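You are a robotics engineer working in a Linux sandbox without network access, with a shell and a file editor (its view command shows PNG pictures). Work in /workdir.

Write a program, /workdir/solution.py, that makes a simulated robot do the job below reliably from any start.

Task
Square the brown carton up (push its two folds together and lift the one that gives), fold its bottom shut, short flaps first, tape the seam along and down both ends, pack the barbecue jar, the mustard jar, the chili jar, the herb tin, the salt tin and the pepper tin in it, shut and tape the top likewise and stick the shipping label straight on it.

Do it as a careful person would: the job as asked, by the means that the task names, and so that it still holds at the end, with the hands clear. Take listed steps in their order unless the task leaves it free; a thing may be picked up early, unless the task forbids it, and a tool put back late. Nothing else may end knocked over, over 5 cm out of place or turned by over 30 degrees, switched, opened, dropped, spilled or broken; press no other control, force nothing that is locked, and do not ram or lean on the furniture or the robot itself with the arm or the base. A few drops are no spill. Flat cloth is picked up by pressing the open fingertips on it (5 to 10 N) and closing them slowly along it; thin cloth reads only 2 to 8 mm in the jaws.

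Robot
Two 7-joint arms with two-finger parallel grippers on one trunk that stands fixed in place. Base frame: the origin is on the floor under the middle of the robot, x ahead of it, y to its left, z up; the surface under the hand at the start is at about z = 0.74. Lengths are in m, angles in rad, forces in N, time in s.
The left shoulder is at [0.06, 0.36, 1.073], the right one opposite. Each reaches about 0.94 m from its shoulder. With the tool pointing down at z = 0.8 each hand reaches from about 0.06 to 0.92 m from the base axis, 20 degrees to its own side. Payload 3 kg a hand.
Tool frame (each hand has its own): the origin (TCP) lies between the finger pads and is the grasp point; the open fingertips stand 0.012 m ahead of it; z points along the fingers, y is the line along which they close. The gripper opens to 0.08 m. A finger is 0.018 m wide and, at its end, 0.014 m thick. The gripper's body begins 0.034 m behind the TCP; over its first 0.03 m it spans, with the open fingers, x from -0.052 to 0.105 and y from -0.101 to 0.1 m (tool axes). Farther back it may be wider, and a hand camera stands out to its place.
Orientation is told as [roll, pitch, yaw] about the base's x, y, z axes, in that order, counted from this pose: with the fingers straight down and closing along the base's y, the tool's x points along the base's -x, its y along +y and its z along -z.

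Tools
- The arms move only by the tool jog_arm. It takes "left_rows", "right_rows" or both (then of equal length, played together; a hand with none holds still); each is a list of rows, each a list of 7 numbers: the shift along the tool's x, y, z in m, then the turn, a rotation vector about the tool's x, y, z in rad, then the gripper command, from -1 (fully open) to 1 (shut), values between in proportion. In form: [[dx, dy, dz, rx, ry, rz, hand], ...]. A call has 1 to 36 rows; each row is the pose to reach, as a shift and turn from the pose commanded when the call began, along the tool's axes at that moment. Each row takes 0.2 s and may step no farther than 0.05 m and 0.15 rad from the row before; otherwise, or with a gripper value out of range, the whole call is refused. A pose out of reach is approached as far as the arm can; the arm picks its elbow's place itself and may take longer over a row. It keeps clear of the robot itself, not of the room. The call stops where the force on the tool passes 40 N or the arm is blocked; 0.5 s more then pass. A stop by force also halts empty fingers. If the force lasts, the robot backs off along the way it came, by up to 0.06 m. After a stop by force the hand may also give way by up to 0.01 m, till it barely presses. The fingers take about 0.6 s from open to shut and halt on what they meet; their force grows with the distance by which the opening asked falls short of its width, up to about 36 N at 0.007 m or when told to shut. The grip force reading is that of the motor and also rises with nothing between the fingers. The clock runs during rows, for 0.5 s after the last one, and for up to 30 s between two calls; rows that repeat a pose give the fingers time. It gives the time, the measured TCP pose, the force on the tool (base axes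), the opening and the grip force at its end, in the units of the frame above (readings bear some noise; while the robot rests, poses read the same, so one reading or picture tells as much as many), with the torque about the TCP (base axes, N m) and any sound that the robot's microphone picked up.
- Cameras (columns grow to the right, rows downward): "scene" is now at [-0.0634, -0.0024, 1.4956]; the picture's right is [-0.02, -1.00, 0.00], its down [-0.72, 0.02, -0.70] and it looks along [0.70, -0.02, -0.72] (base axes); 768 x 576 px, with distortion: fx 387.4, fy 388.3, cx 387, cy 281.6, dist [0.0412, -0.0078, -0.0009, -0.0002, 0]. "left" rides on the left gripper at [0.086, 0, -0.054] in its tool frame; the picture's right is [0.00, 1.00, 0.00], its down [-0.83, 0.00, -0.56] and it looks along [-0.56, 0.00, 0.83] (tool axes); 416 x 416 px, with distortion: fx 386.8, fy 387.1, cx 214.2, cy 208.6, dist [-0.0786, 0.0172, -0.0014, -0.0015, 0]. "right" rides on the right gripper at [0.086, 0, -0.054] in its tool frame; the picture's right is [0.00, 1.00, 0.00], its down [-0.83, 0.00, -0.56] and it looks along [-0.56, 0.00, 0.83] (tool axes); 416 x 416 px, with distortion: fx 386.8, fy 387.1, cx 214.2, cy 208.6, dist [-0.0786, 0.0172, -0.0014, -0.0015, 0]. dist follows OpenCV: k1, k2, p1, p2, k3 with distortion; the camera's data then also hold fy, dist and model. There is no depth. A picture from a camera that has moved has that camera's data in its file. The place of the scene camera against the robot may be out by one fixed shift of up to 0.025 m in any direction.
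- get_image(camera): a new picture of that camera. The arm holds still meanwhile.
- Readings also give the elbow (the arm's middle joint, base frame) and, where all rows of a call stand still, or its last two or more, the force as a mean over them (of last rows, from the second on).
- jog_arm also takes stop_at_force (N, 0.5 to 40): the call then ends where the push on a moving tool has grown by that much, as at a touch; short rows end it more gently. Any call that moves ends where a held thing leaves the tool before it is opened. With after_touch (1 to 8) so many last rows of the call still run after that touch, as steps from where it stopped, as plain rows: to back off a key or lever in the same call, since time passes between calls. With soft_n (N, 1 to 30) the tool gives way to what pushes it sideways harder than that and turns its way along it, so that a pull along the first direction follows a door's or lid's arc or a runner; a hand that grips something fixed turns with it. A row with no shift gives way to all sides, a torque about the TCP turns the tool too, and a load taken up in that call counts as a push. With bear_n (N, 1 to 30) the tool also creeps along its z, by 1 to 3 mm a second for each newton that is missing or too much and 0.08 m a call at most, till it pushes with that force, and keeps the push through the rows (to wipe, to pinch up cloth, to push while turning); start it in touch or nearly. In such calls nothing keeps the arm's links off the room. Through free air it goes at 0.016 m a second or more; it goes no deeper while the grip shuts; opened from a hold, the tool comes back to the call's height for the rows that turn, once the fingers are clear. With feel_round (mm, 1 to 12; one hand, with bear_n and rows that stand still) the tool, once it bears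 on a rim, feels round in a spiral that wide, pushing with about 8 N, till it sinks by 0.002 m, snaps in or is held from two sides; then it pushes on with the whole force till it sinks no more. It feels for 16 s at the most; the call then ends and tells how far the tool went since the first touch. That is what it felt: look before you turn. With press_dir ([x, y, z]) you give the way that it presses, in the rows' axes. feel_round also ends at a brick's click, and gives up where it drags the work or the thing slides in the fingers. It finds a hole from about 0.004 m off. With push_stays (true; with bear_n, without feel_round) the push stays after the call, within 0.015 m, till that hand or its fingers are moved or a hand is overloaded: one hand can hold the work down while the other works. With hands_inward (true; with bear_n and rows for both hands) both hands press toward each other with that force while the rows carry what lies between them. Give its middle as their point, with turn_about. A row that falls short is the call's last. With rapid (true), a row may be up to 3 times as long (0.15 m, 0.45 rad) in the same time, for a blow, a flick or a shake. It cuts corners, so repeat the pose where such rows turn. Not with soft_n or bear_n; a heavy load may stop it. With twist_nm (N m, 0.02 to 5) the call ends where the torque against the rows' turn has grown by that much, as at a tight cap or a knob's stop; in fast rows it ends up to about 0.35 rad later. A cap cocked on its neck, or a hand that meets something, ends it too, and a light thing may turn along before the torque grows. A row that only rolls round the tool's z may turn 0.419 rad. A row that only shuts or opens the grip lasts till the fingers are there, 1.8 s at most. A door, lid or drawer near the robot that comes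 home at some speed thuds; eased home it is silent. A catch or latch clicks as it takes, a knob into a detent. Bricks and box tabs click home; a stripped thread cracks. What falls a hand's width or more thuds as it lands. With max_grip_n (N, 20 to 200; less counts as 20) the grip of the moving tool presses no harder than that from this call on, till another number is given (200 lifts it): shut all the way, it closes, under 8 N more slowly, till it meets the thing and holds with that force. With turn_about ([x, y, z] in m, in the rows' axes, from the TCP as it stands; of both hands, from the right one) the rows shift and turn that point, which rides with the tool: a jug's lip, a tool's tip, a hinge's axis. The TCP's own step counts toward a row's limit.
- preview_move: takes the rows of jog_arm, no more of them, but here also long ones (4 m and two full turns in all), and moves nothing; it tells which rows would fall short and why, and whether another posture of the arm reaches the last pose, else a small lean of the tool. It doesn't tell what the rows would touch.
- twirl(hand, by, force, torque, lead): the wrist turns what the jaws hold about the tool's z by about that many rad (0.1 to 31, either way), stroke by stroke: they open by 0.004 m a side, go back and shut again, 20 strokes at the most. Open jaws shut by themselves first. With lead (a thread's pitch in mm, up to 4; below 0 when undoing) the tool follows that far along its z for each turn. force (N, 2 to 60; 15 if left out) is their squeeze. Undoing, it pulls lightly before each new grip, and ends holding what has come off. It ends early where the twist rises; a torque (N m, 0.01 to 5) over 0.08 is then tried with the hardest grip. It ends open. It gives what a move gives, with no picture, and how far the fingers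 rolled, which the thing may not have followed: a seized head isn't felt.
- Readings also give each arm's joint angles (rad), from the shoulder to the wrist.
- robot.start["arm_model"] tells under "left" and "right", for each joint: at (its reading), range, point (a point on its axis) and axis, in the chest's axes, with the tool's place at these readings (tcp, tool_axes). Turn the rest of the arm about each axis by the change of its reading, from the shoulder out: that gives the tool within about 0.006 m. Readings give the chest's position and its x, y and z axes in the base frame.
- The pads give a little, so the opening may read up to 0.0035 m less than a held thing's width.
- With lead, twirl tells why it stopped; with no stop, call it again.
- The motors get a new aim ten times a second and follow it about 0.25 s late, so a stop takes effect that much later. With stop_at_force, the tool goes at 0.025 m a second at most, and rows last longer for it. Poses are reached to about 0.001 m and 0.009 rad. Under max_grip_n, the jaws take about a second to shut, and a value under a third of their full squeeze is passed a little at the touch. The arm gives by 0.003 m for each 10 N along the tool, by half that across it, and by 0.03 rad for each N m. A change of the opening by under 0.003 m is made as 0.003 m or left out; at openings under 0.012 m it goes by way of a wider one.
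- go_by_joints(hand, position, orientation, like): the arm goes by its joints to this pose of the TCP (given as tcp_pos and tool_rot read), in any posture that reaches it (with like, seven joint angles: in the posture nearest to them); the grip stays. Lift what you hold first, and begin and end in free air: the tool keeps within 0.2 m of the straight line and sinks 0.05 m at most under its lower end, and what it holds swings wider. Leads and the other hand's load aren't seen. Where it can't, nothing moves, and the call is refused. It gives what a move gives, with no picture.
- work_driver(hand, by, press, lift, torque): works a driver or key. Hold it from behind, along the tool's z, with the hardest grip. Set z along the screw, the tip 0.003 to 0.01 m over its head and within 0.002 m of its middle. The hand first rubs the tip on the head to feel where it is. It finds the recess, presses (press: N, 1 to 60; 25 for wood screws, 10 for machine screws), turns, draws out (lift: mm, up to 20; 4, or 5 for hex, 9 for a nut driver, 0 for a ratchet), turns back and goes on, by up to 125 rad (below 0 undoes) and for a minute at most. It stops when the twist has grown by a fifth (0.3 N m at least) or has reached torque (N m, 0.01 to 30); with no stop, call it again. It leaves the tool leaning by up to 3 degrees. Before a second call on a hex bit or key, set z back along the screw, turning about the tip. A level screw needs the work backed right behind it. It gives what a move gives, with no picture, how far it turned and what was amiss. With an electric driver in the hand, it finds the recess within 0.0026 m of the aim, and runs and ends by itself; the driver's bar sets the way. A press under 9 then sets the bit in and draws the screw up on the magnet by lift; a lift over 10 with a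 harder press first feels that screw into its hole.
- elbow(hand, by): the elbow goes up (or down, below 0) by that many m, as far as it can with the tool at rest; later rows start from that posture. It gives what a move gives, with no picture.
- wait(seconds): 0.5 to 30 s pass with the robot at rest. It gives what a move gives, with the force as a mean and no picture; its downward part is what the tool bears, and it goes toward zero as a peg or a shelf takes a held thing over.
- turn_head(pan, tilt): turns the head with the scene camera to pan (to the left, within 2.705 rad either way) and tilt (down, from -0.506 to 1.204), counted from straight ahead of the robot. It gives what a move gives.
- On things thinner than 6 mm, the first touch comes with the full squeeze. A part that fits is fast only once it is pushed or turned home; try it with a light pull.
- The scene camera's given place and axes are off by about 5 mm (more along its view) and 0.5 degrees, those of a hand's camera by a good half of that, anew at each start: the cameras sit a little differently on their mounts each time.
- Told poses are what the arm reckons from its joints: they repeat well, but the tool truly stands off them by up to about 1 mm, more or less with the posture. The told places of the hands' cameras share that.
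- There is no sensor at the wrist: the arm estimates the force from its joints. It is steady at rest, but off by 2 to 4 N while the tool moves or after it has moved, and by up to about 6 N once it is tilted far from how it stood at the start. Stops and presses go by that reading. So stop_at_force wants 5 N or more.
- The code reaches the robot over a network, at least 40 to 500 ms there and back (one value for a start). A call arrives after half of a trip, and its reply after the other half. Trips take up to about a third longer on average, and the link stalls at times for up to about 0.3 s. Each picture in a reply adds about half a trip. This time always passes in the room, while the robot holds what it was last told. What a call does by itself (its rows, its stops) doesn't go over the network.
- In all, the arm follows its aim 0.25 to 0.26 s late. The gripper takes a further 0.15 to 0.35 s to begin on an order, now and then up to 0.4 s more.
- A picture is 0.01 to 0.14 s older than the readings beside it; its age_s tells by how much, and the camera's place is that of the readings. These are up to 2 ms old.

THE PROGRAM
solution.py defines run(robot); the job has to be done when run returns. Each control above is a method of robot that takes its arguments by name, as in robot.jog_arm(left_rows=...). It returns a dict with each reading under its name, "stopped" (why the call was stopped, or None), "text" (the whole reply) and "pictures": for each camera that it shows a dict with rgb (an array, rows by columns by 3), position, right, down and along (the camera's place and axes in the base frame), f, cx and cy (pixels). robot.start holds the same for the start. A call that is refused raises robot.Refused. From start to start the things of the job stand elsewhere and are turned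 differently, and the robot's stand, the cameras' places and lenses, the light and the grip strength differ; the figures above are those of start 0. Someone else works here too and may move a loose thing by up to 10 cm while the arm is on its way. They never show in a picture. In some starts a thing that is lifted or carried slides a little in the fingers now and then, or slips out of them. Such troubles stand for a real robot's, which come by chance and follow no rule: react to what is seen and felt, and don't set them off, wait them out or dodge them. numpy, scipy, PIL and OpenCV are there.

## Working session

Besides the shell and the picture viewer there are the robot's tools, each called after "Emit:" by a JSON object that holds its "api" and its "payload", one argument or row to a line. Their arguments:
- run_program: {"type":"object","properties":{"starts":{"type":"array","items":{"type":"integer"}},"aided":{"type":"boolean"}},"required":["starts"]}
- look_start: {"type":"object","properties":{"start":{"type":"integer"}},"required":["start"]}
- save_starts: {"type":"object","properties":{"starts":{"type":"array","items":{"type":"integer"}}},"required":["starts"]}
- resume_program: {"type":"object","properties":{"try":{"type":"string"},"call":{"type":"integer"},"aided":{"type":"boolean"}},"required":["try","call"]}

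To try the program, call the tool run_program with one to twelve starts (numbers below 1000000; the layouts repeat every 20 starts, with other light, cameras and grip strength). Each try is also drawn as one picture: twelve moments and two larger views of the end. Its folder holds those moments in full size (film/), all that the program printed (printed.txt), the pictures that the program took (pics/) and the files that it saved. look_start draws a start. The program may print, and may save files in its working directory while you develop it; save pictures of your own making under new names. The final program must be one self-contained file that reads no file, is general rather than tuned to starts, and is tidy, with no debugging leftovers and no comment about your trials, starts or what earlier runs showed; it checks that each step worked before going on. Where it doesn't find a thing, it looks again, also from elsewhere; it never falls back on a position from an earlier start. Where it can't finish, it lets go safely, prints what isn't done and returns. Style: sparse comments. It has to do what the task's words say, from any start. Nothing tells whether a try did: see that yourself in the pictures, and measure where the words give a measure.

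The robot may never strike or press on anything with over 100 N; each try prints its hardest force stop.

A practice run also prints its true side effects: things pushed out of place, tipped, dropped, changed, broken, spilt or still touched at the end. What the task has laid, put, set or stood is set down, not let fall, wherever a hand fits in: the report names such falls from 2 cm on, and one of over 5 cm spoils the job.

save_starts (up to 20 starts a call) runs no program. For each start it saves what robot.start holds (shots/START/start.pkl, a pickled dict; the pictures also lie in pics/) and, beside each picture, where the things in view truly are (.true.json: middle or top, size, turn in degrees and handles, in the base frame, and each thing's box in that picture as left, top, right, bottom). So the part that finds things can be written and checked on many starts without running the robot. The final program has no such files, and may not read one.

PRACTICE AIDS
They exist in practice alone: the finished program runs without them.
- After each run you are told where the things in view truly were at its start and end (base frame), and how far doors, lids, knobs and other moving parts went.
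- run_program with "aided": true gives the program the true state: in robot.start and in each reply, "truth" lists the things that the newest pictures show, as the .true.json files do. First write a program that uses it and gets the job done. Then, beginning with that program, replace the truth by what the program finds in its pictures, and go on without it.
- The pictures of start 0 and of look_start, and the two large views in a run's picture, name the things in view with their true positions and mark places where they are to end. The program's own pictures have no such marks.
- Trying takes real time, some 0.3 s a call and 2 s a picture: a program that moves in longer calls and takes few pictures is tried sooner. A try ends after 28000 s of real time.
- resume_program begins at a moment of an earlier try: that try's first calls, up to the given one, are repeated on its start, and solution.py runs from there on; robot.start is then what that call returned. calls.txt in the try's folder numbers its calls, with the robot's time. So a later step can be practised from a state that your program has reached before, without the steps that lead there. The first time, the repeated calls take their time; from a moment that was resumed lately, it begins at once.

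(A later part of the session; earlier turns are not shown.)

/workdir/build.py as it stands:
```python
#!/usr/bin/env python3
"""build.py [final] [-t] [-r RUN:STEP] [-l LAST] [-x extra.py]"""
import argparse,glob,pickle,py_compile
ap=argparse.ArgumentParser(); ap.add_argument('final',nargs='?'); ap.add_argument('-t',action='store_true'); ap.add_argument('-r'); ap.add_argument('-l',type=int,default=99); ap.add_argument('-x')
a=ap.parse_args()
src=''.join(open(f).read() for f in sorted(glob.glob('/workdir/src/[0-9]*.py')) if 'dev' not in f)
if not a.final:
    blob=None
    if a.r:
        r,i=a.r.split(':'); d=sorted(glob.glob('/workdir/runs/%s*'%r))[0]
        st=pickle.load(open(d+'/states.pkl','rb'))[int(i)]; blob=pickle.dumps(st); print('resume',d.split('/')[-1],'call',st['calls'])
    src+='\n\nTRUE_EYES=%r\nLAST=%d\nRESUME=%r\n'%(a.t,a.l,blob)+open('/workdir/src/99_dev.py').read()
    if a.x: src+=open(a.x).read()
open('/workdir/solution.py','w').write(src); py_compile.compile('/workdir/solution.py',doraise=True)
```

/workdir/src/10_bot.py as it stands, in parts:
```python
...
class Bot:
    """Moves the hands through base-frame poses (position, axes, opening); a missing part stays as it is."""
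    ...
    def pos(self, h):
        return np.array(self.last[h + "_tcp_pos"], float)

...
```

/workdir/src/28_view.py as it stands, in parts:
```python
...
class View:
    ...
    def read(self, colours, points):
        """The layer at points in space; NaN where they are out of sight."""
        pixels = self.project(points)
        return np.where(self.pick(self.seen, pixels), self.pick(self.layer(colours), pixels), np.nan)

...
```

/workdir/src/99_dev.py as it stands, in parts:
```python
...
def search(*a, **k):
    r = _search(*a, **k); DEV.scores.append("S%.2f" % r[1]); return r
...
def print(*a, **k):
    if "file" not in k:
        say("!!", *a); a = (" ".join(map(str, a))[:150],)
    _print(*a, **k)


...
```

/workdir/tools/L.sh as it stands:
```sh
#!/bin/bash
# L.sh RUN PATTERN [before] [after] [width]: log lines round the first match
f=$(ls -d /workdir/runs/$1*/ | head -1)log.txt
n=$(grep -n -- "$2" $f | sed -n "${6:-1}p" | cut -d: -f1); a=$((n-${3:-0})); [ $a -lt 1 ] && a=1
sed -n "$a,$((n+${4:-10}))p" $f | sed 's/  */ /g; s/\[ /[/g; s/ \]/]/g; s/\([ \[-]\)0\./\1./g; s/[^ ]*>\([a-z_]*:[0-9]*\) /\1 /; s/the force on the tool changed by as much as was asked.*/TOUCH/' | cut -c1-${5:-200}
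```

```bash
cd /workdir && python3 - <<'E'
import glob,re
n=0;tot=0
for f in sorted(glob.glob('runs/*/log.txt')):
    run=f.split('/')[1]
    if int(run[:3])<58: continue
    L=open(f).read().splitlines()
    if not L or not L[0].startswith('=== 0'): continue
    tot+=any(l.startswith('=== 17') for l in L)
    for i,l in enumerate(L):
        if 'left the tool' in l and '(right hand)' in l and not l.startswith('!!'):
            where=re.findall(r'([a-z_]+):\d+',l)[-1]; pos=re.search(r'\| r \[(.*?)\]',l).group(1)
            nxt=next((m for m in L[i:i+60] if 'see dropped_gun' in m or 'see gun' in m),'')
            print(run,where,' '.join(pos.split()),'=>',re.sub(r'\s+',' ',nxt.split('|')[-1])[:75],'|',L[-1][:40])
print(tot)
E
```

```text
065_start11 take_gun 0.518 -0.408 0.94 =>  see gun [ 0.491 -0.455 19.292] L0.64 S0.83 0.83  | !! END take the hands away
065_start13 take_gun 0.501 -0.385 0.877 =>  see gun [ 0.493 -0.396 8.135] S0.99 0.99  |     
066_start17 take_gun 0.536 -0.305 0.976 =>  see gun [ 0.51 -0.332 10.785] S0.85 0.85  |     bw=92.2 lw=87.8 rw=87.8
066_start17 take_gun 0.505 -0.313 0.878 =>  see gun [ 0.497 -0.325 9.827] S0.98 0.98  |     bw=92.2 lw=87.8 rw=87.8
072_start20 take_gun 0.541 -0.328 0.874 =>  see gun [ 0.532 -0.349 5.596] S0.82 0.82  | !! END take the hands away
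075_start41 tape 0.685 -0.148 1.136 =>  see gun NONE L0.17 S0.00 0.00  |     bbf=44.5 fbf=44.2 lbf=86.9 rbf=86.9
075_start49 take_gun 0.505 -0.465 1.06 =>  see gun [ 0.454 -0.525 -6.701] L0.49 S0.88 0.88  | !! END take the hands away
085_start62 tape 0.66 -0.157 1.052 =>  {'centre': [0.659, -0.167, 0.789], 'yaw': -128.0, 'tilt': 90, 'call': 572} |     
085_start63 take_gun 0.554 -0.284 0.873 =>  {'centre': [0.583, -0.272, 0.769], 'yaw': 15.0, 'tilt': 0, 'call': 222} | !! END take the hands away
085_start66 take_gun 0.619 -0.335 0.976 =>  {'centre': [0.663, -0.397, 0.769], 'yaw': 29.0, 'tilt': 0, 'call': 612} | !! END take the hands away
094_start50 take_gun 0.552 -0.33 0.883 =>  {'centre': [0.582, -0.33, 0.769], 'yaw': 20.0, 'tilt': 0, 'call': 532} | !! END take the hands away
094_start72 take_gun 0.557 -0.403 0.976 =>  {'centre': [0.632, -0.455, 0.769], 'yaw': 11.0, 'tilt': 0, 'call': 580} | !! END take the hands away
094_start77 take_gun 0.535 -0.305 0.877 =>  {'centre': [0.564, -0.307, 0.769], 'yaw': 15.0, 'tilt': 0, 'call': 263} | !! END take the hands away
094_start77 return_gun 0.531 -0.299 0.949 =>  {'centre': [0.495, -0.301, 0.767], 'yaw': 37.0, 'tilt': 176, 'call': 661} | !! END take the hands away
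100_start112 take_gun 0.558 -0.404 0.874 =>  {'centre': [0.588, -0.394, 0.769], 'yaw': 7.0, 'tilt': 0, 'call': 608} | !! END take the hands away
100_start115 take_gun 0.524 -0.269 0.911 =>  {'centre': [0.529, -0.257, 0.769], 'yaw': 1.0, 'tilt': 0, 'call': 264} | !! END take the hands away
100_start115 return_gun 0.524 -0.268 1.029 =>  {'centre': [0.529, -0.257, 0.769], 'yaw': 1.0, 'tilt': 0, 'call': 264} | !! END take the hands away
103_start121 take_gun 0.602 -0.393 1.06 =>  {'centre': [0.634, -0.478, 0.786], 'yaw': -11.0, 'tilt': 90, 'call': 237} |     bbf=44.4 fbf=44.3 lbf=86.8 rbf=86.8
103_start129 return_gun 0.505 -0.465 1.028 =>  {'centre': [0.508, -0.527, 0.767], 'yaw': 37.0, 'tilt': 176, 'call': 269} | !! END take the hands away
104_start121 take_gun 0.607 -0.393 0.877 =>  {'centre': [0.638, -0.387, 0.769], 'yaw': -4.0, 'tilt': 0, 'call': 568} | !! END take the hands away
104_start134 tape 0.678 -0.397 1.129 =>  {'centre': [0.627, -0.322, 0.769], 'yaw': -74.0, 'tilt': 0, 'call': 229} | !! END take the hands away
104_start134 tape 0.69 -0.148 1.137 =>  {'centre': [0.588, -0.409, 0.769], 'yaw': 10.0, 'tilt': 0, 'call': 260} | !! END take the hands away
104_start135 return_gun 0.524 -0.268 1.03 =>  {'centre': [0.514, -0.283, 0.769], 'yaw': 21.0, 'tilt': 0, 'call': 298} | !! END take the hands away
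104_start135 return_gun 0.524 -0.269 1.03 =>  see gun NONE L0.27 S0.08 0.08  | !! END take the hands away
101
```

```bash
cd /workdir && ./build.py && cp -r src old/src_105
```

```text
(no output)
```

Emit:
{"api": "run_program", "payload": {
  "starts": [137,140,141,142,143,144,145,146,147,148,149,150],
  "aided": true
}}

```text
start 137: the program ran to its end; ended at 1174 s after 695 calls; force stops 0; side effects: none; picture: runs/105_start137/film.png
truly, at the start (base frame, m): brown carton middle [0.473, 0.074, 0.742], turned -98.0 degrees; barbecue jar middle [0.317, 0.351, 0.777], turned 178.0 degrees; brown carton inside top [0.429, 0.08, 0.828], turned -98.0 degrees; mustard jar middle [0.712, 0.281, 0.777], turned 137.0 degrees; chili jar middle [0.403, 0.285, 0.777], turned -18.0 degrees; herb tin middle [0.479, 0.374, 0.769], turned 121.0 degrees; salt tin middle [0.59, 0.377, 0.769], turned 112.0 degrees; pepper tin middle [0.516, 0.26, 0.769], turned -6.0 degrees; shipping label middle [0.524, -0.514, 0.815], turned -52.0 degrees; brown carton back wall middle [0.45, -0.094, 0.752], turned to 178.0 degrees (shut 90.0, open 0.0); brown carton back top flap middle [0.543, -0.107, 0.752], turned to 0.0 degrees (shut 90.0, open 0.0); brown carton back bottom flap middle [0.357, -0.082, 0.752], turned to 0.0 degrees (shut 90.0, open 0.0); brown carton front top flap middle [0.566, 0.061, 0.742], turned to 0.0 degrees (shut 90.0, open 0.0); brown carton left wall middle [0.478, 0.109, 0.749], turned to 2.0 degrees (shut 90.0, open 0.0); brown carton left top flap middle [0.567, 0.096, 0.749], turned to 0.0 degrees (shut 90.0, open 0.0); brown carton front bottom flap middle [0.38, 0.087, 0.742], turned to 0.0 degrees (shut 90.0, open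 0.0)
truly, at the end (base frame, m): brown carton middle [0.473, 0.064, 0.792], turned 30.0 degrees; shipping label middle [0.544, -0.039, 0.845], turned -60.0 degrees; label feeder middle [0.545, -0.498, 0.777], turned -52.0 degrees
truly, parts that move: brown carton back wall turns from 90 (shut) to 0 (open) degrees: 178 at the start, 47.7 to 178 on the way, 92.3 at the end; brown carton back top flap turns from 90 (shut) to 0 (open) degrees: 0 at the start, -110.3 to 90.3 on the way, 90.2 at the end; brown carton back bottom flap turns from 90 (shut) to 0 (open) degrees: 0 at the start, -110.1 to 90.3 on the way, 90 at the end; brown carton front top flap turns from 90 (shut) to 0 (open) degrees: 0 at the start, -111.4 to 90.3 on the way, 90.2 at the end; brown carton left wall turns from 90 (shut) to 0 (open) degrees: 2 at the start, 2 to 132.3 on the way, 87.7 at the end; brown carton left top flap turns from 90 (shut) to 0 (open) degrees: 0 at the start, -122.9 to 103.2 on the way, 89.9 at the end; brown carton front bottom flap turns from 90 (shut) to 0 (open) degrees: 0 at the start, -112 to 90.3 on the way, 90 at the end; brown carton left bottom flap turns from 90 (shut) to 0 (open) degrees: 0 at the start, 0 to 101.8 on the way, 89.7 at the end
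pack the barbecue jar: the barbecue jar has moved
END take the hands away

start 140: the program ran to its end; ended at 1064 s after 642 calls; force stops 0; side effects: none; picture: runs/105_start140/film.png
truly, at the start (base frame, m): brown carton middle [0.512, 0.084, 0.742], turned -61.0 degrees; barbecue jar middle [0.465, 0.264, 0.777], turned 22.0 degrees; brown carton inside top [0.473, 0.062, 0.828], turned -61.0 degrees; mustard jar middle [0.435, 0.365, 0.777], turned 168.0 degrees; chili jar middle [0.551, 0.35, 0.777], turned -133.0 degrees; herb tin middle [0.716, 0.383, 0.769], turned 56.0 degrees; salt tin middle [0.562, 0.464, 0.769], turned 70.0 degrees; pepper tin middle [0.732, 0.114, 0.769], turned 121.0 degrees; shipping label middle [0.65, -0.486, 0.815], turned -91.0 degrees; brown carton back bottom flap middle [0.511, -0.11, 0.752], turned to 0.0 degrees (shut 90.0, open 0.0); brown carton back wall middle [0.594, -0.065, 0.752], turned to 178.0 degrees (shut 90.0, open 0.0); brown carton back top flap middle [0.676, -0.021, 0.752], turned to 0.0 degrees (shut 90.0, open 0.0); red tape gun middle [0.575, -0.31, 0.769], turned 0.0 degrees; brown carton front bottom flap middle [0.43, 0.039, 0.742], turned to 0.0 degrees (shut 90.0, open 0.0); brown carton left top flap middle [0.575, 0.158, 0.749], turned to 0.0 degrees (shut 90.0, open 0.0); brown carton left wall middle [0.496, 0.115, 0.749], turned to 2.0 degrees (shut 90.0, open 0.0)
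truly, at the end (base frame, m): brown carton middle [0.473, 0.082, 0.792], turned 31.0 degrees; shipping label middle [0.547, -0.021, 0.845], turned -59.0 degrees
truly, parts that move: brown carton back bottom flap turns from 90 (shut) to 0 (open) degrees: 0 at the start, -110.9 to 90.3 on the way, 90 at the end; brown carton back wall turns from 90 (shut) to 0 (open) degrees: 178 at the start, 47.3 to 178 on the way, 91.3 at the end; brown carton back top flap turns from 90 (shut) to 0 (open) degrees: 0 at the start, -109.8 to 90.3 on the way, 90.2 at the end; brown carton front bottom flap turns from 90 (shut) to 0 (open) degrees: 0 at the start, -111.2 to 90.3 on the way, 90 at the end; brown carton left top flap turns from 90 (shut) to 0 (open) degrees: 0 at the start, -122.1 to 100.8 on the way, 89.9 at the end; brown carton left wall turns from 90 (shut) to 0 (open) degrees: 2 at the start, 2 to 132.7 on the way, 88.7 at the end; brown carton left bottom flap turns from 90 (shut) to 0 (open) degrees: 0 at the start, 0 to 101.7 on the way, 89.7 at the end; brown carton front top flap turns from 90 (shut) to 0 (open) degrees: 0 at the start, -111.7 to 90.3 on the way, 90.2 at the end
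END take the hands away

start 141: the program ran to its end; ended at 1128 s after 660 calls; force stops 0; side effects: none; picture: runs/105_start141/film.png
truly, at the start (base frame, m): brown carton middle [0.57, 0.038, 0.742], turned -84.0 degrees; barbecue jar middle [0.436, 0.185, 0.777], turned 87.0 degrees; brown carton inside top [0.525, 0.034, 0.828], turned -84.0 degrees; mustard jar middle [0.772, 0.131, 0.777], turned 60.0 degrees; chili jar middle [0.611, 0.214, 0.777], turned -107.0 degrees; herb tin middle [0.473, 0.407, 0.769], turned 137.0 degrees; salt tin middle [0.515, 0.24, 0.769], turned 163.0 degrees; pepper tin middle [0.654, 0.359, 0.769], turned 146.0 degrees; shipping label middle [0.626, -0.569, 0.815], turned -99.0 degrees; brown carton back bottom flap middle [0.493, -0.14, 0.752], turned to 0.0 degrees (shut 90.0, open 0.0); brown carton right bottom flap middle [0.5, -0.174, 0.745], turned to -0.0 degrees (shut 90.0, open 0.0); brown carton back wall middle [0.586, -0.131, 0.752], turned to 178.0 degrees (shut 90.0, open 0.0); brown carton back top flap middle [0.679, -0.122, 0.752], turned to 0.0 degrees (shut 90.0, open 0.0); brown carton front bottom flap middle [0.476, 0.029, 0.742], turned to 0.0 degrees (shut 90.0, open 0.0); brown carton left bottom flap middle [0.477, 0.065, 0.749], turned to 0.0 degrees (shut 90.0, open 0.0); brown carton left wall middle [0.566, 0.073, 0.749], turned to 2.0 degrees (shut 90.0, open 0.0)
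truly, at the end (base frame, m): brown carton middle [0.497, 0.029, 0.792], turned 29.0 degrees; shipping label middle [0.561, -0.079, 0.845], turned -62.0 degrees
truly, parts that move: brown carton back bottom flap turns from 90 (shut) to 0 (open) degrees: 0 at the start, -109.5 to 90.3 on the way, 90 at the end; brown carton right bottom flap turns from 90 (shut) to 0 (open) degrees: -0 at the start, -0 to 101.3 on the way, 89.7 at the end; brown carton back wall turns from 90 (shut) to 0 (open) degrees: 178 at the start, 47.7 to 178 on the way, 90.5 at the end; brown carton back top flap turns from 90 (shut) to 0 (open) degrees: 0 at the start, -109.5 to 90.3 on the way, 90.2 at the end; brown carton front bottom flap turns from 90 (shut) to 0 (open) degrees: 0 at the start, -111.2 to 90.3 on the way, 90 at the end; brown carton left bottom flap turns from 90 (shut) to 0 (open) degrees: 0 at the start, 0 to 100.5 on the way, 89.7 at the end; brown carton left wall turns from 90 (shut) to 0 (open) degrees: 2 at the start, 2 to 132.3 on the way, 89.5 at the end; brown carton left top flap turns from 90 (shut) to 0 (open) degrees: 0 at the start, -121.7 to 101.6 on the way, 89.9 at the end
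END take the hands away

start 142: the program ran to its end; ended at 1154 s after 653 calls; force stops 0; side effects: none; picture: runs/105_start142/film.png
truly, at the start (base frame, m): brown carton middle [0.535, 0.135, 0.742], turned -90.0 degrees; barbecue jar middle [0.67, 0.317, 0.777], turned 88.0 degrees; brown carton inside top [0.49, 0.135, 0.828], turned -90.0 degrees; mustard jar middle [0.725, 0.414, 0.777], turned -127.0 degrees; chili jar middle [0.518, 0.335, 0.777], turned -136.0 degrees; herb tin middle [0.463, 0.454, 0.769], turned 24.0 degrees; salt tin middle [0.589, 0.512, 0.769], turned 24.0 degrees; pepper tin middle [0.72, 0.122, 0.769], turned 31.0 degrees; shipping label middle [0.61, -0.41, 0.815], turned -90.0 degrees; brown carton back bottom flap middle [0.441, -0.035, 0.752], turned to 0.0 degrees (shut 90.0, open 0.0); brown carton back wall middle [0.535, -0.035, 0.752], turned to 178.0 degrees (shut 90.0, open 0.0); brown carton right bottom flap middle [0.445, -0.07, 0.745], turned to -0.0 degrees (shut 90.0, open 0.0); brown carton back top flap middle [0.629, -0.035, 0.752], turned to 0.0 degrees (shut 90.0, open 0.0); red tape gun middle [0.534, -0.261, 0.769], turned 10.0 degrees; brown carton front bottom flap middle [0.441, 0.135, 0.742], turned to 0.0 degrees (shut 90.0, open 0.0); brown carton left bottom flap middle [0.445, 0.17, 0.749], turned to 0.0 degrees (shut 90.0, open 0.0)
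truly, at the end (base frame, m): brown carton middle [0.469, 0.091, 0.792], turned 30.0 degrees; shipping label middle [0.544, -0.015, 0.845], turned -58.0 degrees
truly, parts that move: brown carton back bottom flap turns from 90 (shut) to 0 (open) degrees: 0 at the start, -109.1 to 90.3 on the way, 90 at the end; brown carton back wall turns from 90 (shut) to 0 (open) degrees: 178 at the start, 48.1 to 178 on the way, 92.3 at the end; brown carton right bottom flap turns from 90 (shut) to 0 (open) degrees: -0 at the start, -0.3 to 100.1 on the way, 89.7 at the end; brown carton back top flap turns from 90 (shut) to 0 (open) degrees: 0 at the start, -109.5 to 90.3 on the way, 90.2 at the end; brown carton front bottom flap turns from 90 (shut) to 0 (open) degrees: 0 at the start, -111.4 to 90.3 on the way, 90 at the end; brown carton left bottom flap turns from 90 (shut) to 0 (open) degrees: 0 at the start, -0.1 to 100.7 on the way, 89.7 at the end; brown carton left wall turns from 90 (shut) to 0 (open) degrees: 2 at the start, 2 to 131.9 on the way, 87.7 at the end; brown carton left top flap turns from 90 (shut) to 0 (open) degrees: 0 at the start, -121.7 to 100.3 on the way, 89.9 at the end
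END take the hands away

start 143: the program ran to its end; ended at 1088 s after 654 calls; force stops 0; side effects: none; picture: runs/105_start143/film.png
truly, at the start (base frame, m): brown carton middle [0.585, 0.135, 0.742], turned -90.0 degrees; barbecue jar middle [0.417, 0.307, 0.777], turned 112.0 degrees; brown carton inside top [0.54, 0.135, 0.828], turned -90.0 degrees; mustard jar middle [0.588, 0.349, 0.777], turned -132.0 degrees; chili jar middle [0.678, 0.365, 0.777], turned 127.0 degrees; herb tin middle [0.502, 0.483, 0.769], turned -10.0 degrees; salt tin middle [0.583, 0.492, 0.769], turned 85.0 degrees; pepper tin middle [0.663, 0.483, 0.769], turned -163.0 degrees; shipping label middle [0.66, -0.41, 0.815], turned -90.0 degrees; brown carton back wall middle [0.585, -0.035, 0.752], turned to 178.0 degrees (shut 90.0, open 0.0); brown carton back bottom flap middle [0.491, -0.035, 0.752], turned to 0.0 degrees (shut 90.0, open 0.0); brown carton back top flap middle [0.679, -0.035, 0.752], turned to 0.0 degrees (shut 90.0, open 0.0); brown carton right bottom flap middle [0.495, -0.07, 0.745], turned to -0.0 degrees (shut 90.0, open 0.0); brown carton left wall middle [0.585, 0.17, 0.749], turned to 2.0 degrees (shut 90.0, open 0.0); brown carton front bottom flap middle [0.491, 0.135, 0.742], turned to 0.0 degrees (shut 90.0, open 0.0); brown carton front top flap middle [0.679, 0.135, 0.742], turned to 0.0 degrees (shut 90.0, open 0.0)
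truly, at the end (base frame, m): brown carton middle [0.501, 0.097, 0.792], turned 27.0 degrees; shipping label middle [0.562, -0.012, 0.845], turned -63.0 degrees
truly, parts that move: brown carton back wall turns from 90 (shut) to 0 (open) degrees: 178 at the start, 47.8 to 178 on the way, 91.4 at the end; brown carton back bottom flap turns from 90 (shut) to 0 (open) degrees: 0 at the start, -110.1 to 90.3 on the way, 90 at the end; brown carton back top flap turns from 90 (shut) to 0 (open) degrees: 0 at the start, -110.1 to 90.3 on the way, 90.2 at the end; brown carton right bottom flap turns from 90 (shut) to 0 (open) degrees: -0 at the start, -0 to 101.6 on the way, 89.7 at the end; brown carton left wall turns from 90 (shut) to 0 (open) degrees: 2 at the start, 2 to 132.2 on the way, 88.6 at the end; brown carton front bottom flap turns from 90 (shut) to 0 (open) degrees: 0 at the start, -111.1 to 90.3 on the way, 90 at the end; brown carton front top flap turns from 90 (shut) to 0 (open) degrees: 0 at the start, -111 to 90.3 on the way, 90.2 at the end; brown carton left bottom flap turns from 90 (shut) to 0 (open) degrees: 0 at the start, 0 to 100.1 on the way, 89.7 at the end
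clear the work place: the chili jar has moved
clear the work place: the thing in the hand slipped out
END take the hands away

start 144: the program ran to its end; ended at 1013 s after 617 calls; force stops 0; side effects: none; picture: runs/105_start144/film.png
truly, at the start (base frame, m): brown carton middle [0.585, 0.035, 0.742], turned -90.0 degrees; barbecue jar middle [0.671, 0.405, 0.777], turned -100.0 degrees; brown carton inside top [0.54, 0.035, 0.828], turned -90.0 degrees; mustard jar middle [0.768, 0.135, 0.777], turned 111.0 degrees; chili jar middle [0.772, -0.035, 0.777], turned 102.0 degrees; herb tin middle [0.582, 0.281, 0.769], turned 166.0 degrees; salt tin middle [0.483, 0.392, 0.769], turned 5.0 degrees; pepper tin middle [0.716, 0.299, 0.769], turned 125.0 degrees; shipping label middle [0.66, -0.51, 0.815], turned -90.0 degrees; brown carton left bottom flap middle [0.495, 0.07, 0.749], turned to 0.0 degrees (shut 90.0, open 0.0); brown carton back wall middle [0.585, -0.135, 0.752], turned to 178.0 degrees (shut 90.0, open 0.0); brown carton back bottom flap middle [0.491, -0.135, 0.752], turned to 0.0 degrees (shut 90.0, open 0.0); brown carton right bottom flap middle [0.495, -0.17, 0.745], turned to -0.0 degrees (shut 90.0, open 0.0); brown carton left wall middle [0.585, 0.07, 0.749], turned to 2.0 degrees (shut 90.0, open 0.0); red tape gun middle [0.584, -0.361, 0.769], turned 10.0 degrees; brown carton back top flap middle [0.679, -0.135, 0.752], turned to 0.0 degrees (shut 90.0, open 0.0)
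truly, at the end (base frame, m): brown carton middle [0.504, 0.028, 0.792], turned 29.0 degrees; shipping label middle [0.57, -0.083, 0.845], turned -61.0 degrees
truly, parts that move: brown carton left bottom flap turns from 90 (shut) to 0 (open) degrees: 0 at the start, -0.1 to 100.9 on the way, 89.7 at the end; brown carton back wall turns from 90 (shut) to 0 (open) degrees: 178 at the start, 47.2 to 178 on the way, 92.3 at the end; brown carton back bottom flap turns from 90 (shut) to 0 (open) degrees: 0 at the start, -108.1 to 90.3 on the way, 90 at the end; brown carton right bottom flap turns from 90 (shut) to 0 (open) degrees: -0 at the start, -0 to 100 on the way, 89.7 at the end; brown carton left wall turns from 90 (shut) to 0 (open) degrees: 2 at the start, 2 to 132.8 on the way, 87.7 at the end; brown carton back top flap turns from 90 (shut) to 0 (open) degrees: 0 at the start, -109.4 to 90.3 on the way, 90.2 at the end; brown carton front bottom flap turns from 90 (shut) to 0 (open) degrees: 0 at the start, -110.9 to 90.3 on the way, 90 at the end; brown carton left top flap turns from 90 (shut) to 0 (open) degrees: 0 at the start, -122.9 to 101.5 on the way, 89.9 at the end
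END take the hands away

start 145: the program ran to its end; ended at 1060 s after 653 calls; force stops 0; side effects: none; picture: runs/105_start145/film.png
truly, at the start (base frame, m): barbecue jar middle [0.557, 0.36, 0.777], turned 21.0 degrees; brown carton inside top [0.44, -0.015, 0.828], turned -90.0 degrees; mustard jar middle [0.566, 0.267, 0.777], turned -2.0 degrees; chili jar middle [0.673, 0.063, 0.777], turned 95.0 degrees; herb tin middle [0.639, 0.19, 0.769], turned -44.0 degrees; salt tin middle [0.486, 0.218, 0.769], turned -149.0 degrees; pepper tin middle [0.64, 0.307, 0.769], turned 97.0 degrees; shipping label middle [0.56, -0.56, 0.815], turned -90.0 degrees; brown carton back wall middle [0.485, -0.185, 0.752], turned to 178.0 degrees (shut 90.0, open 0.0); brown carton back top flap middle [0.579, -0.185, 0.752], turned to 0.0 degrees (shut 90.0, open 0.0); brown carton left wall middle [0.485, 0.02, 0.749], turned to 2.0 degrees (shut 90.0, open 0.0); brown carton front top flap middle [0.579, -0.015, 0.742], turned to 0.0 degrees (shut 90.0, open 0.0); brown carton left top flap middle [0.575, 0.02, 0.749], turned to 0.0 degrees (shut 90.0, open 0.0); brown carton back bottom flap middle [0.391, -0.185, 0.752], turned to 0.0 degrees (shut 90.0, open 0.0); brown carton front bottom flap middle [0.391, -0.015, 0.742], turned to 0.0 degrees (shut 90.0, open 0.0); brown carton left bottom flap middle [0.395, 0.02, 0.749], turned to 0.0 degrees (shut 90.0, open 0.0)
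truly, at the end (base frame, m): brown carton middle [0.469, 0.022, 0.792], turned 32.0 degrees; shipping label middle [0.538, -0.084, 0.845], turned -57.0 degrees; red tape gun middle [0.487, -0.409, 0.769], turned 11.0 degrees
truly, parts that move: brown carton back wall turns from 90 (shut) to 0 (open) degrees: 178 at the start, 46.9 to 178 on the way, 92 at the end; brown carton back top flap turns from 90 (shut) to 0 (open) degrees: 0 at the start, -110.2 to 90.3 on the way, 90.2 at the end; brown carton left wall turns from 90 (shut) to 0 (open) degrees: 2 at the start, 2 to 133.1 on the way, 88 at the end; brown carton front top flap turns from 90 (shut) to 0 (open) degrees: 0 at the start, -112.6 to 90.3 on the way, 90.2 at the end; brown carton left top flap turns from 90 (shut) to 0 (open) degrees: 0 at the start, -121.6 to 102.7 on the way, 89.9 at the end; brown carton back bottom flap turns from 90 (shut) to 0 (open) degrees: 0 at the start, -110.6 to 90.3 on the way, 90 at the end; brown carton front bottom flap turns from 90 (shut) to 0 (open) degrees: 0 at the start, -112 to 90.3 on the way, 90 at the end; brown carton left bottom flap turns from 90 (shut) to 0 (open) degrees: 0 at the start, 0 to 101.4 on the way, 89.7 at the end
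END take the hands away

start 146: the program ran to its end; ended at 1115 s after 659 calls; force stops 0; side effects: none; picture: runs/105_start146/film.png
truly, at the start (base frame, m): brown carton middle [0.677, 0.0, 0.742], turned -98.0 degrees; barbecue jar middle [0.647, 0.296, 0.777], turned -136.0 degrees; brown carton inside top [0.633, 0.006, 0.828], turned -98.0 degrees; mustard jar middle [0.597, 0.207, 0.777], turned -13.0 degrees; chili jar middle [0.825, 0.217, 0.777], turned 161.0 degrees; herb tin middle [0.637, 0.394, 0.769], turned -154.0 degrees; salt tin middle [0.496, 0.239, 0.769], turned -9.0 degrees; pepper tin middle [0.733, 0.369, 0.769], turned -159.0 degrees; shipping label middle [0.583, -0.546, 0.815], turned -60.0 degrees; brown carton back bottom flap middle [0.559, -0.155, 0.752], turned to 0.0 degrees (shut 90.0, open 0.0); brown carton right bottom flap middle [0.558, -0.19, 0.745], turned to -0.0 degrees (shut 90.0, open 0.0); brown carton back wall middle [0.652, -0.168, 0.752], turned to 178.0 degrees (shut 90.0, open 0.0); brown carton front bottom flap middle [0.584, 0.013, 0.742], turned to 0.0 degrees (shut 90.0, open 0.0); brown carton left bottom flap middle [0.593, 0.048, 0.749], turned to 0.0 degrees (shut 90.0, open 0.0); brown carton back top flap middle [0.745, -0.182, 0.752], turned to 0.0 degrees (shut 90.0, open 0.0); brown carton left wall middle [0.682, 0.034, 0.749], turned to 2.0 degrees (shut 90.0, open 0.0)
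truly, at the end (base frame, m): brown carton middle [0.537, 0.051, 0.792], turned 24.0 degrees; shipping label middle [0.601, -0.063, 0.845], turned -65.0 degrees
truly, parts that move: brown carton back bottom flap turns from 90 (shut) to 0 (open) degrees: 0 at the start, -108.6 to 90.3 on the way, 90 at the end; brown carton right bottom flap turns from 90 (shut) to 0 (open) degrees: -0 at the start, -0 to 100.4 on the way, 89.7 at the end; brown carton back wall turns from 90 (shut) to 0 (open) degrees: 178 at the start, 48 to 178 on the way, 90.8 at the end; brown carton front bottom flap turns from 90 (shut) to 0 (open) degrees: 0 at the start, -111.6 to 90.3 on the way, 90 at the end; brown carton left bottom flap turns from 90 (shut) to 0 (open) degrees: 0 at the start, 0 to 101.9 on the way, 89.7 at the end; brown carton back top flap turns from 90 (shut) to 0 (open) degrees: 0 at the start, -109.9 to 90.3 on the way, 90.2 at the end; brown carton left wall turns from 90 (shut) to 0 (open) degrees: 2 at the start, 2 to 132 on the way, 89.2 at the end; brown carton left top flap turns from 90 (shut) to 0 (open) degrees: 0 at the start, -122.2 to 101.1 on the way, 89.9 at the end
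END take the hands away

start 147: the program ran to its end; ended at 1240 s after 734 calls; force stops 0; side effects: none; picture: runs/105_start147/film.png
truly, at the start (base frame, m): brown carton middle [0.635, 0.035, 0.742], turned -90.0 degrees; barbecue jar middle [0.475, 0.208, 0.777], turned 119.0 degrees; brown carton inside top [0.59, 0.035, 0.828], turned -90.0 degrees; mustard jar middle [0.526, 0.408, 0.777], turned 84.0 degrees; chili jar middle [0.788, 0.212, 0.777], turned 157.0 degrees; herb tin middle [0.491, 0.33, 0.769], turned 177.0 degrees; salt tin middle [0.621, 0.337, 0.769], turned -174.0 degrees; pepper tin middle [0.824, 0.04, 0.769], turned -138.0 degrees; shipping label middle [0.71, -0.51, 0.815], turned -90.0 degrees; brown carton back bottom flap middle [0.541, -0.135, 0.752], turned to 0.0 degrees (shut 90.0, open 0.0); brown carton right bottom flap middle [0.545, -0.17, 0.745], turned to -0.0 degrees (shut 90.0, open 0.0); brown carton back wall middle [0.635, -0.135, 0.752], turned to 178.0 degrees (shut 90.0, open 0.0); brown carton back top flap middle [0.729, -0.135, 0.752], turned to 0.0 degrees (shut 90.0, open 0.0); brown carton front bottom flap middle [0.541, 0.035, 0.742], turned to 0.0 degrees (shut 90.0, open 0.0); brown carton left bottom flap middle [0.545, 0.07, 0.749], turned to 0.0 degrees (shut 90.0, open 0.0); red tape gun middle [0.634, -0.361, 0.769], turned 10.0 degrees
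truly, at the end (base frame, m): brown carton middle [0.536, 0.053, 0.792], turned 24.0 degrees; shipping label middle [0.594, -0.062, 0.845], turned -65.0 degrees
truly, parts that move: brown carton back bottom flap turns from 90 (shut) to 0 (open) degrees: 0 at the start, -109.8 to 90.3 on the way, 90 at the end; brown carton right bottom flap turns from 90 (shut) to 0 (open) degrees: -0 at the start, -0 to 101.5 on the way, 89.7 at the end; brown carton back wall turns from 90 (shut) to 0 (open) degrees: 178 at the start, 47.5 to 178 on the way, 92.2 at the end; brown carton back top flap turns from 90 (shut) to 0 (open) degrees: 0 at the start, -110.2 to 90.3 on the way, 90.2 at the end; brown carton front bottom flap turns from 90 (shut) to 0 (open) degrees: 0 at the start, -111.4 to 90.3 on the way, 90 at the end; brown carton left bottom flap turns from 90 (shut) to 0 (open) degrees: 0 at the start, -0.1 to 101.8 on the way, 89.7 at the end; brown carton left wall turns from 90 (shut) to 0 (open) degrees: 2 at the start, 2 to 132.5 on the way, 87.8 at the end; brown carton left top flap turns from 90 (shut) to 0 (open) degrees: 0 at the start, -122.6 to 103.3 on the way, 89.9 at the end
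pack the pepper tin: the thing in the hand slipped out
pack the pepper tin: the thing in the hand slipped out
END take the hands away

start 148: the program ran to its end; ended at 1165 s after 684 calls; force stops 0; side effects: none; picture: runs/105_start148/film.png
truly, at the start (base frame, m): barbecue jar middle [0.366, 0.253, 0.777], turned 128.0 degrees; brown carton inside top [0.412, -0.031, 0.828], turned -79.0 degrees; mustard jar middle [0.423, 0.34, 0.777], turned -105.0 degrees; chili jar middle [0.671, -0.009, 0.777], turned 131.0 degrees; herb tin middle [0.561, 0.23, 0.769], turned 112.0 degrees; salt tin middle [0.477, 0.199, 0.769], turned 140.0 degrees; pepper tin middle [0.637, 0.271, 0.769], turned 90.0 degrees; shipping label middle [0.498, -0.589, 0.815], turned -74.0 degrees; brown carton back top flap middle [0.58, -0.171, 0.752], turned to 0.0 degrees (shut 90.0, open 0.0); brown carton back wall middle [0.488, -0.189, 0.752], turned to 178.0 degrees (shut 90.0, open 0.0); red tape gun middle [0.548, -0.378, 0.769], turned 12.0 degrees; leaflet middle [0.863, -0.087, 0.873], turned -85.0 degrees; brown carton front top flap middle [0.548, -0.005, 0.742], turned to 0.0 degrees (shut 90.0, open 0.0); brown carton back bottom flap middle [0.396, -0.207, 0.752], turned to 0.0 degrees (shut 90.0, open 0.0); brown carton left top flap middle [0.537, 0.029, 0.749], turned to 0.0 degrees (shut 90.0, open 0.0); brown carton left wall middle [0.449, 0.012, 0.749], turned to 2.0 degrees (shut 90.0, open 0.0)
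truly, at the end (base frame, m): brown carton middle [0.468, 0.02, 0.792], turned 32.0 degrees; shipping label middle [0.535, -0.086, 0.845], turned -59.0 degrees; label feeder middle [0.523, -0.582, 0.777], turned -74.0 degrees
truly, parts that move: brown carton back top flap turns from 90 (shut) to 0 (open) degrees: 0 at the start, -109.1 to 90.3 on the way, 90.2 at the end; brown carton back wall turns from 90 (shut) to 0 (open) degrees: 178 at the start, 47.2 to 178 on the way, 90.2 at the end; brown carton front top flap turns from 90 (shut) to 0 (open) degrees: 0 at the start, -111.7 to 90.3 on the way, 90.2 at the end; brown carton back bottom flap turns from 90 (shut) to 0 (open) degrees: 0 at the start, -108.7 to 90.3 on the way, 90 at the end; brown carton left top flap turns from 90 (shut) to 0 (open) degrees: 0 at the start, -121.9 to 101.5 on the way, 89.9 at the end; brown carton left wall turns from 90 (shut) to 0 (open) degrees: 2 at the start, 2 to 132.8 on the way, 89.8 at the end; brown carton left bottom flap turns from 90 (shut) to 0 (open) degrees: 0 at the start, -0.4 to 100.5 on the way, 89.7 at the end; brown carton front bottom flap turns from 90 (shut) to 0 (open) degrees: 0 at the start, -111.4 to 90.3 on the way, 90 at the end
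clear the work place: a move fell short (stopped in row 4 (left hand): the held thing left the tool; the commanded pose is now the measured one)
let go: the thing in the hand slipped out
END take the hands away

start 149: the program ran to its end; ended at 1192 s after 666 calls; force stops 0; side effects: none; picture: runs/105_start149/film.png
truly, at the start (base frame, m): barbecue jar middle [0.346, 0.117, 0.777], turned -92.0 degrees; brown carton inside top [0.416, -0.066, 0.828], turned -102.0 degrees; mustard jar middle [0.543, 0.105, 0.777], turned -172.0 degrees; chili jar middle [0.432, 0.271, 0.777], turned -162.0 degrees; herb tin middle [0.453, 0.141, 0.769], turned 4.0 degrees; salt tin middle [0.535, 0.269, 0.769], turned 177.0 degrees; pepper tin middle [0.612, 0.3, 0.769], turned 110.0 degrees; shipping label middle [0.446, -0.664, 0.815], turned -80.0 degrees; brown carton back top flap middle [0.515, -0.262, 0.752], turned to 0.0 degrees (shut 90.0, open 0.0); red tape gun middle [0.537, -0.446, 0.769], turned 4.0 degrees; leaflet middle [0.826, -0.122, 0.873], turned -84.0 degrees; brown carton back wall middle [0.424, -0.242, 0.752], turned to 178.0 degrees (shut 90.0, open 0.0); brown carton front top flap middle [0.551, -0.096, 0.742], turned to 0.0 degrees (shut 90.0, open 0.0); brown carton left top flap middle [0.555, -0.061, 0.749], turned to 0.0 degrees (shut 90.0, open 0.0); brown carton left wall middle [0.467, -0.042, 0.749], turned to 2.0 degrees (shut 90.0, open 0.0); brown carton back bottom flap middle [0.332, -0.222, 0.752], turned to 0.0 degrees (shut 90.0, open 0.0)
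truly, at the end (base frame, m): brown carton middle [0.473, 0.025, 0.792], turned 31.0 degrees; shipping label middle [0.548, -0.077, 0.845], turned -58.0 degrees; label feeder middle [0.472, -0.659, 0.777], turned -80.0 degrees; red tape gun middle [0.535, -0.445, 0.769], turned 5.0 degrees
truly, parts that move: brown carton back top flap turns from 90 (shut) to 0 (open) degrees: 0 at the start, -109.3 to 90.3 on the way, 90.2 at the end; brown carton back wall turns from 90 (shut) to 0 (open) degrees: 178 at the start, 47.3 to 178 on the way, 91.3 at the end; brown carton front top flap turns from 90 (shut) to 0 (open) degrees: 0 at the start, -112 to 90.3 on the way, 90.2 at the end; brown carton left top flap turns from 90 (shut) to 0 (open) degrees: 0 at the start, -121.4 to 101 on the way, 89.9 at the end; brown carton left wall turns from 90 (shut) to 0 (open) degrees: 2 at the start, 2 to 132.7 on the way, 88.7 at the end; brown carton back bottom flap turns from 90 (shut) to 0 (open) degrees: 0 at the start, -109.7 to 90.3 on the way, 90 at the end; brown carton left bottom flap turns from 90 (shut) to 0 (open) degrees: 0 at the start, -0.2 to 102.3 on the way, 89.7 at the end; brown carton front bottom flap turns from 90 (shut) to 0 (open) degrees: 0 at the start, -110.7 to 90.3 on the way, 90 at the end
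END take the hands away

start 150: the program ran to its end; ended at 1038 s after 635 calls; force stops 0; side effects: none; picture: runs/105_start150/film.png
truly, at the start (base frame, m): brown carton middle [0.585, 0.085, 0.742], turned -90.0 degrees; barbecue jar middle [0.595, 0.448, 0.777], turned 152.0 degrees; brown carton inside top [0.54, 0.085, 0.828], turned -90.0 degrees; mustard jar middle [0.58, 0.275, 0.777], turned -69.0 degrees; chili jar middle [0.697, 0.26, 0.777], turned -79.0 degrees; herb tin middle [0.433, 0.273, 0.769], turned 63.0 degrees; salt tin middle [0.523, 0.354, 0.769], turned -112.0 degrees; pepper tin middle [0.748, 0.397, 0.769], turned 5.0 degrees; shipping label middle [0.66, -0.46, 0.815], turned -90.0 degrees; brown carton back bottom flap middle [0.491, -0.085, 0.752], turned to 0.0 degrees (shut 90.0, open 0.0); brown carton right bottom flap middle [0.495, -0.12, 0.745], turned to -0.0 degrees (shut 90.0, open 0.0); brown carton front bottom flap middle [0.491, 0.085, 0.742], turned to 0.0 degrees (shut 90.0, open 0.0); brown carton left bottom flap middle [0.495, 0.12, 0.749], turned to 0.0 degrees (shut 90.0, open 0.0); brown carton back wall middle [0.585, -0.085, 0.752], turned to 178.0 degrees (shut 90.0, open 0.0); brown carton left wall middle [0.585, 0.12, 0.749], turned to 2.0 degrees (shut 90.0, open 0.0)
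truly, at the end (base frame, m): brown carton middle [0.503, 0.077, 0.792], turned 27.0 degrees; shipping label middle [0.57, -0.031, 0.845], turned -62.0 degrees
truly, parts that move: brown carton back bottom flap turns from 90 (shut) to 0 (open) degrees: 0 at the start, -110.9 to 90.3 on the way, 90 at the end; brown carton right bottom flap turns from 90 (shut) to 0 (open) degrees: -0 at the start, -0.2 to 101.2 on the way, 89.7 at the end; brown carton front bottom flap turns from 90 (shut) to 0 (open) degrees: 0 at the start, -111.9 to 90.3 on the way, 90 at the end; brown carton left bottom flap turns from 90 (shut) to 0 (open) degrees: 0 at the start, 0 to 100.3 on the way, 89.7 at the end; brown carton back wall turns from 90 (shut) to 0 (open) degrees: 178 at the start, 47 to 178 on the way, 90.9 at the end; brown carton left wall turns from 90 (shut) to 0 (open) degrees: 2 at the start, 2 to 133 on the way, 89.1 at the end; brown carton left top flap turns from 90 (shut) to 0 (open) degrees: 0 at the start, -122.1 to 103.6 on the way, 89.9 at the end; brown carton front top flap turns from 90 (shut) to 0 (open) degrees: 0 at the start, -111.1 to 90.3 on the way, 90.2 at the end
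END take the hands away
```

```bash
cd /workdir && tools/L.sh 105_start148 "!! clear" 3 14 170; tools/L.sh 105_start147 "!! pack" 2 1 170;  tools/L.sh 105_start147 "!! pack" 2 1 170 2
```

```text
 88 126.4 take:1260 | l [.668 -.008 .809] F[-1 0 0] w0.0757 q[.3 .9 .3 1.5 -.3 .8 -.2]
 89 128.6 take:1261 | l [.668 -.008 .809] F[-1 0 0] w0.0495 q[.3 .9 .3 1.5 -.3 .8 -.2]
 90 130.1 set_aside:1283 | l [.668 -.008 .899] F[0 -4 0] w0.0257 q[.3 .7 .3 1.5 -.2 1. -.2] >> stopped in row 4 (left hand): the held thing left the tool; the commanded p
!! clear the work place: a move fell short (stopped in row 4 (left hand): the held thing left the tool; the commanded pose is now the measured one)
 91 131.2 SLIP [.668 -.008 .899] [.3 -.5 1.13] tried 0
!! let go: the thing in the hand slipped out
 92 132.4 let_go:1017 | l [.668 -.008 .899] F[0 -4 0] w0.0000 q[.3 .7 .3 1.5 -.2 1. -.2] | r [.3 -.5 1.13] F[0 -1 0] w0.0800 q[-.8 -.9 .2 2.7 .2 1.4 -.7]
 93 133.8 let_go:1033 | l [.668 -.008 .899] F[0 -4 0] w0.0199 q[.3 .7 .3 1.5 -.2 1. -.2] | r [.3 -.5 1.13] F[0 -2 0] w0.0800 q[-.8 -.9 .2 2.7 .2 1.4 -.7]
 94 135.1 let_go:1034 | l [.668 -.008 .958] F[-1 -2 -2] w0.0199 q[.3 .6 .3 1.5 -.2 1.1 -.2] | r [.3 -.5 1.19] F[0 -1 0] w0.0800 q[-.8 -.9 .2 2.5 .1 1.5 -.7]
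 95 136.3 let_go:1035 | l [.668 -.008 1.069] F[0 -2 -1] w0.0199 q[.3 .5 .3 1.3 -.2 1.3 -.3]
 96 137.6 hover:1245 | l [.652 .018 .96] F[-2 -2 -1] w0.0760 q[.3 .5 .3 1.6 -.2 1. -.2]
 97 138.4 hover:1245 | l [.652 .017 .96] F[-2 -2 -1] w0.0760 q[.3 .5 .3 1.6 -.2 1. -.2]
 see item chili jar [.667 -.011 .] L1.00 .67 err 2 mm .0 deg 
 see fallen_item chili jar [.667 -.011 .] L1.00 .67 err 2 mm .0 deg 0 | {'centre': [.67, -.01, .777], 'tilt': 0, 'call': 98}
 99 139.7 hover:1245 | l [.666 -.011 .96] F[0 -2 0] w0.0760 q[.3 .6 .3 1.5 -.2 1.1 -.2]
 100 140.5 hover:1245 | l [.668 -.01 .96] F[0 -3 -1] w0.0760 q[.3 .6 .3 1.5 -.2 1.1 -.2]
 see item chili jar [.667 -.01 .] L1.00 .79 err 2 mm .0 deg 
 102 141.8 hover:1245 | l [.668 -.01 .96] F[0 -3 -1] w0.0760 q[.3 .6 .3 1.5 -.2 1.1 -.2]
 see box [.566 -.028 22.979] S0.98 .98 err 3 mm -1.0 deg [-59. -59. -63. -65.] | btf=-59.6 bw=92.3 ltf=-67.1 rtf=-65.5 rw=87.7
 449 755.0 SLIP [.794 .352 .902] [.672 -.276 1.045] rise 0
!! pack the pepper tin: the thing in the hand slipped out
 450 756.1 let_go:1017 | l [.795 .352 .902] F[2 1 -1] w0.0000 q[-. .8 .1 1.4 -.1 1. -.8] | r [.672 -.276 1.045] F[0 0 0] w0.0792 q[-.1 .3 .1 1.8 .2 1.2 -2.]
 483 799.5 pack:1396 | l [.798 .353 .968] F[0 1 -1] w0.0490 q[. .7 . 1.3 -. 1.1 -.9]
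 484 801.6 SLIP [.655 .139 .968] [.671 -.277 1.046] pack 1
!! pack the pepper tin: the thing in the hand slipped out
 485 802.7 let_go:1017 | l [.655 .139 .968] F[1 -1 -1] w0.0000 q[.2 .4 .1 1.9 -.1 .9 -.7] | r [.672 -.277 1.046] F[-1 -1 0] w0.0792 q[-.1 .3 .2 1.8 .2 1.2 -2.]
```

```bash
cd /workdir && ./build.py final && cat > tools/lint.py <<'E'
import ast,re,collections
s=open('/workdir/solution.py').read(); t=ast.parse(s)
uses=collections.Counter()
for n in ast.walk(t):
    if isinstance(n,ast.Name) and isinstance(n.ctx,ast.Load): uses[n.id]+=1
    if isinstance(n,ast.Attribute) and isinstance(n.ctx,ast.Load): uses[n.attr]+=1
for n in ast.walk(t):
    if isinstance(n,(ast.FunctionDef,ast.ClassDef)) and not uses[n.name] and n.name not in('run','__init__'): print('unused def',n.name)
    if isinstance(n,ast.Attribute) and isinstance(n.ctx,ast.Store) and not uses[n.attr]: print('unused attr',n.attr)
    if isinstance(n,ast.alias) and not uses[n.asname or n.name]: print('unused import',n.name)
    if isinstance(n,ast.FunctionDef):
        loads={m.id for m in ast.walk(n) if isinstance(m,ast.Name) and isinstance(m.ctx,ast.Load)}
        names={m.id for m in ast.walk(n) if isinstance(m,ast.Name) and isinstance(m.ctx,ast.Store)}|{a.arg for a in n.args.args}
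        u=names-loads-{'_','self'}
        if u: print('unused in',n.name,u)
for n in t.body:
    if isinstance(n,ast.Assign):
        for m in ast.walk(n):
            if isinstance(m,ast.Name) and isinstance(m.ctx,ast.Store) and not uses[m.id]: print('unused global',m.id)
L=s.splitlines(); print(len(L),'lines; over 120:',sum(len(l)>120 for l in L),'over 140:',sum(len(l)>140 for l in L),'max',max(map(len,L)))
print('comments',sum('#' in l for l in L),'docstrings',s.count('"""')//2)
E
python3 tools/lint.py; grep -n "#" solution.py | sed 's/.*#/#/' 
```

```text
1884 lines; over 120: 52 over 140: 1 max 141
comments 24 docstrings 82
# third joint of the plain posture
# TCP to the finger's end; half a finger's width
# the carton's inside
# height of the shut end that faces up
# degrees inward: long, then short flaps
# from the grasp, which lies close to the gun's heavy head
# leaning pads span more of the handle
# half of what the roller sinks in a weak grip, till the handle meets the camera
# a grasp at the handle's end, and from there to the roller's rim
# a stretched elbow is singular
# the flap's edge rides on the fingers' side
# Log of red and of blue over green, with the table as white: under glare, in full; the tolerance; the brightness.
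# as the hand's camera sees it
# friction makes the reading jump when the arm turns back
# turns the shoulder out of the handle's way
# Finding things
# where both arms reach every side
# Jars and tins
# The carton
# the creases need time to take the bend
# Flaps
# Tape
# clear of the roller
# Label
```

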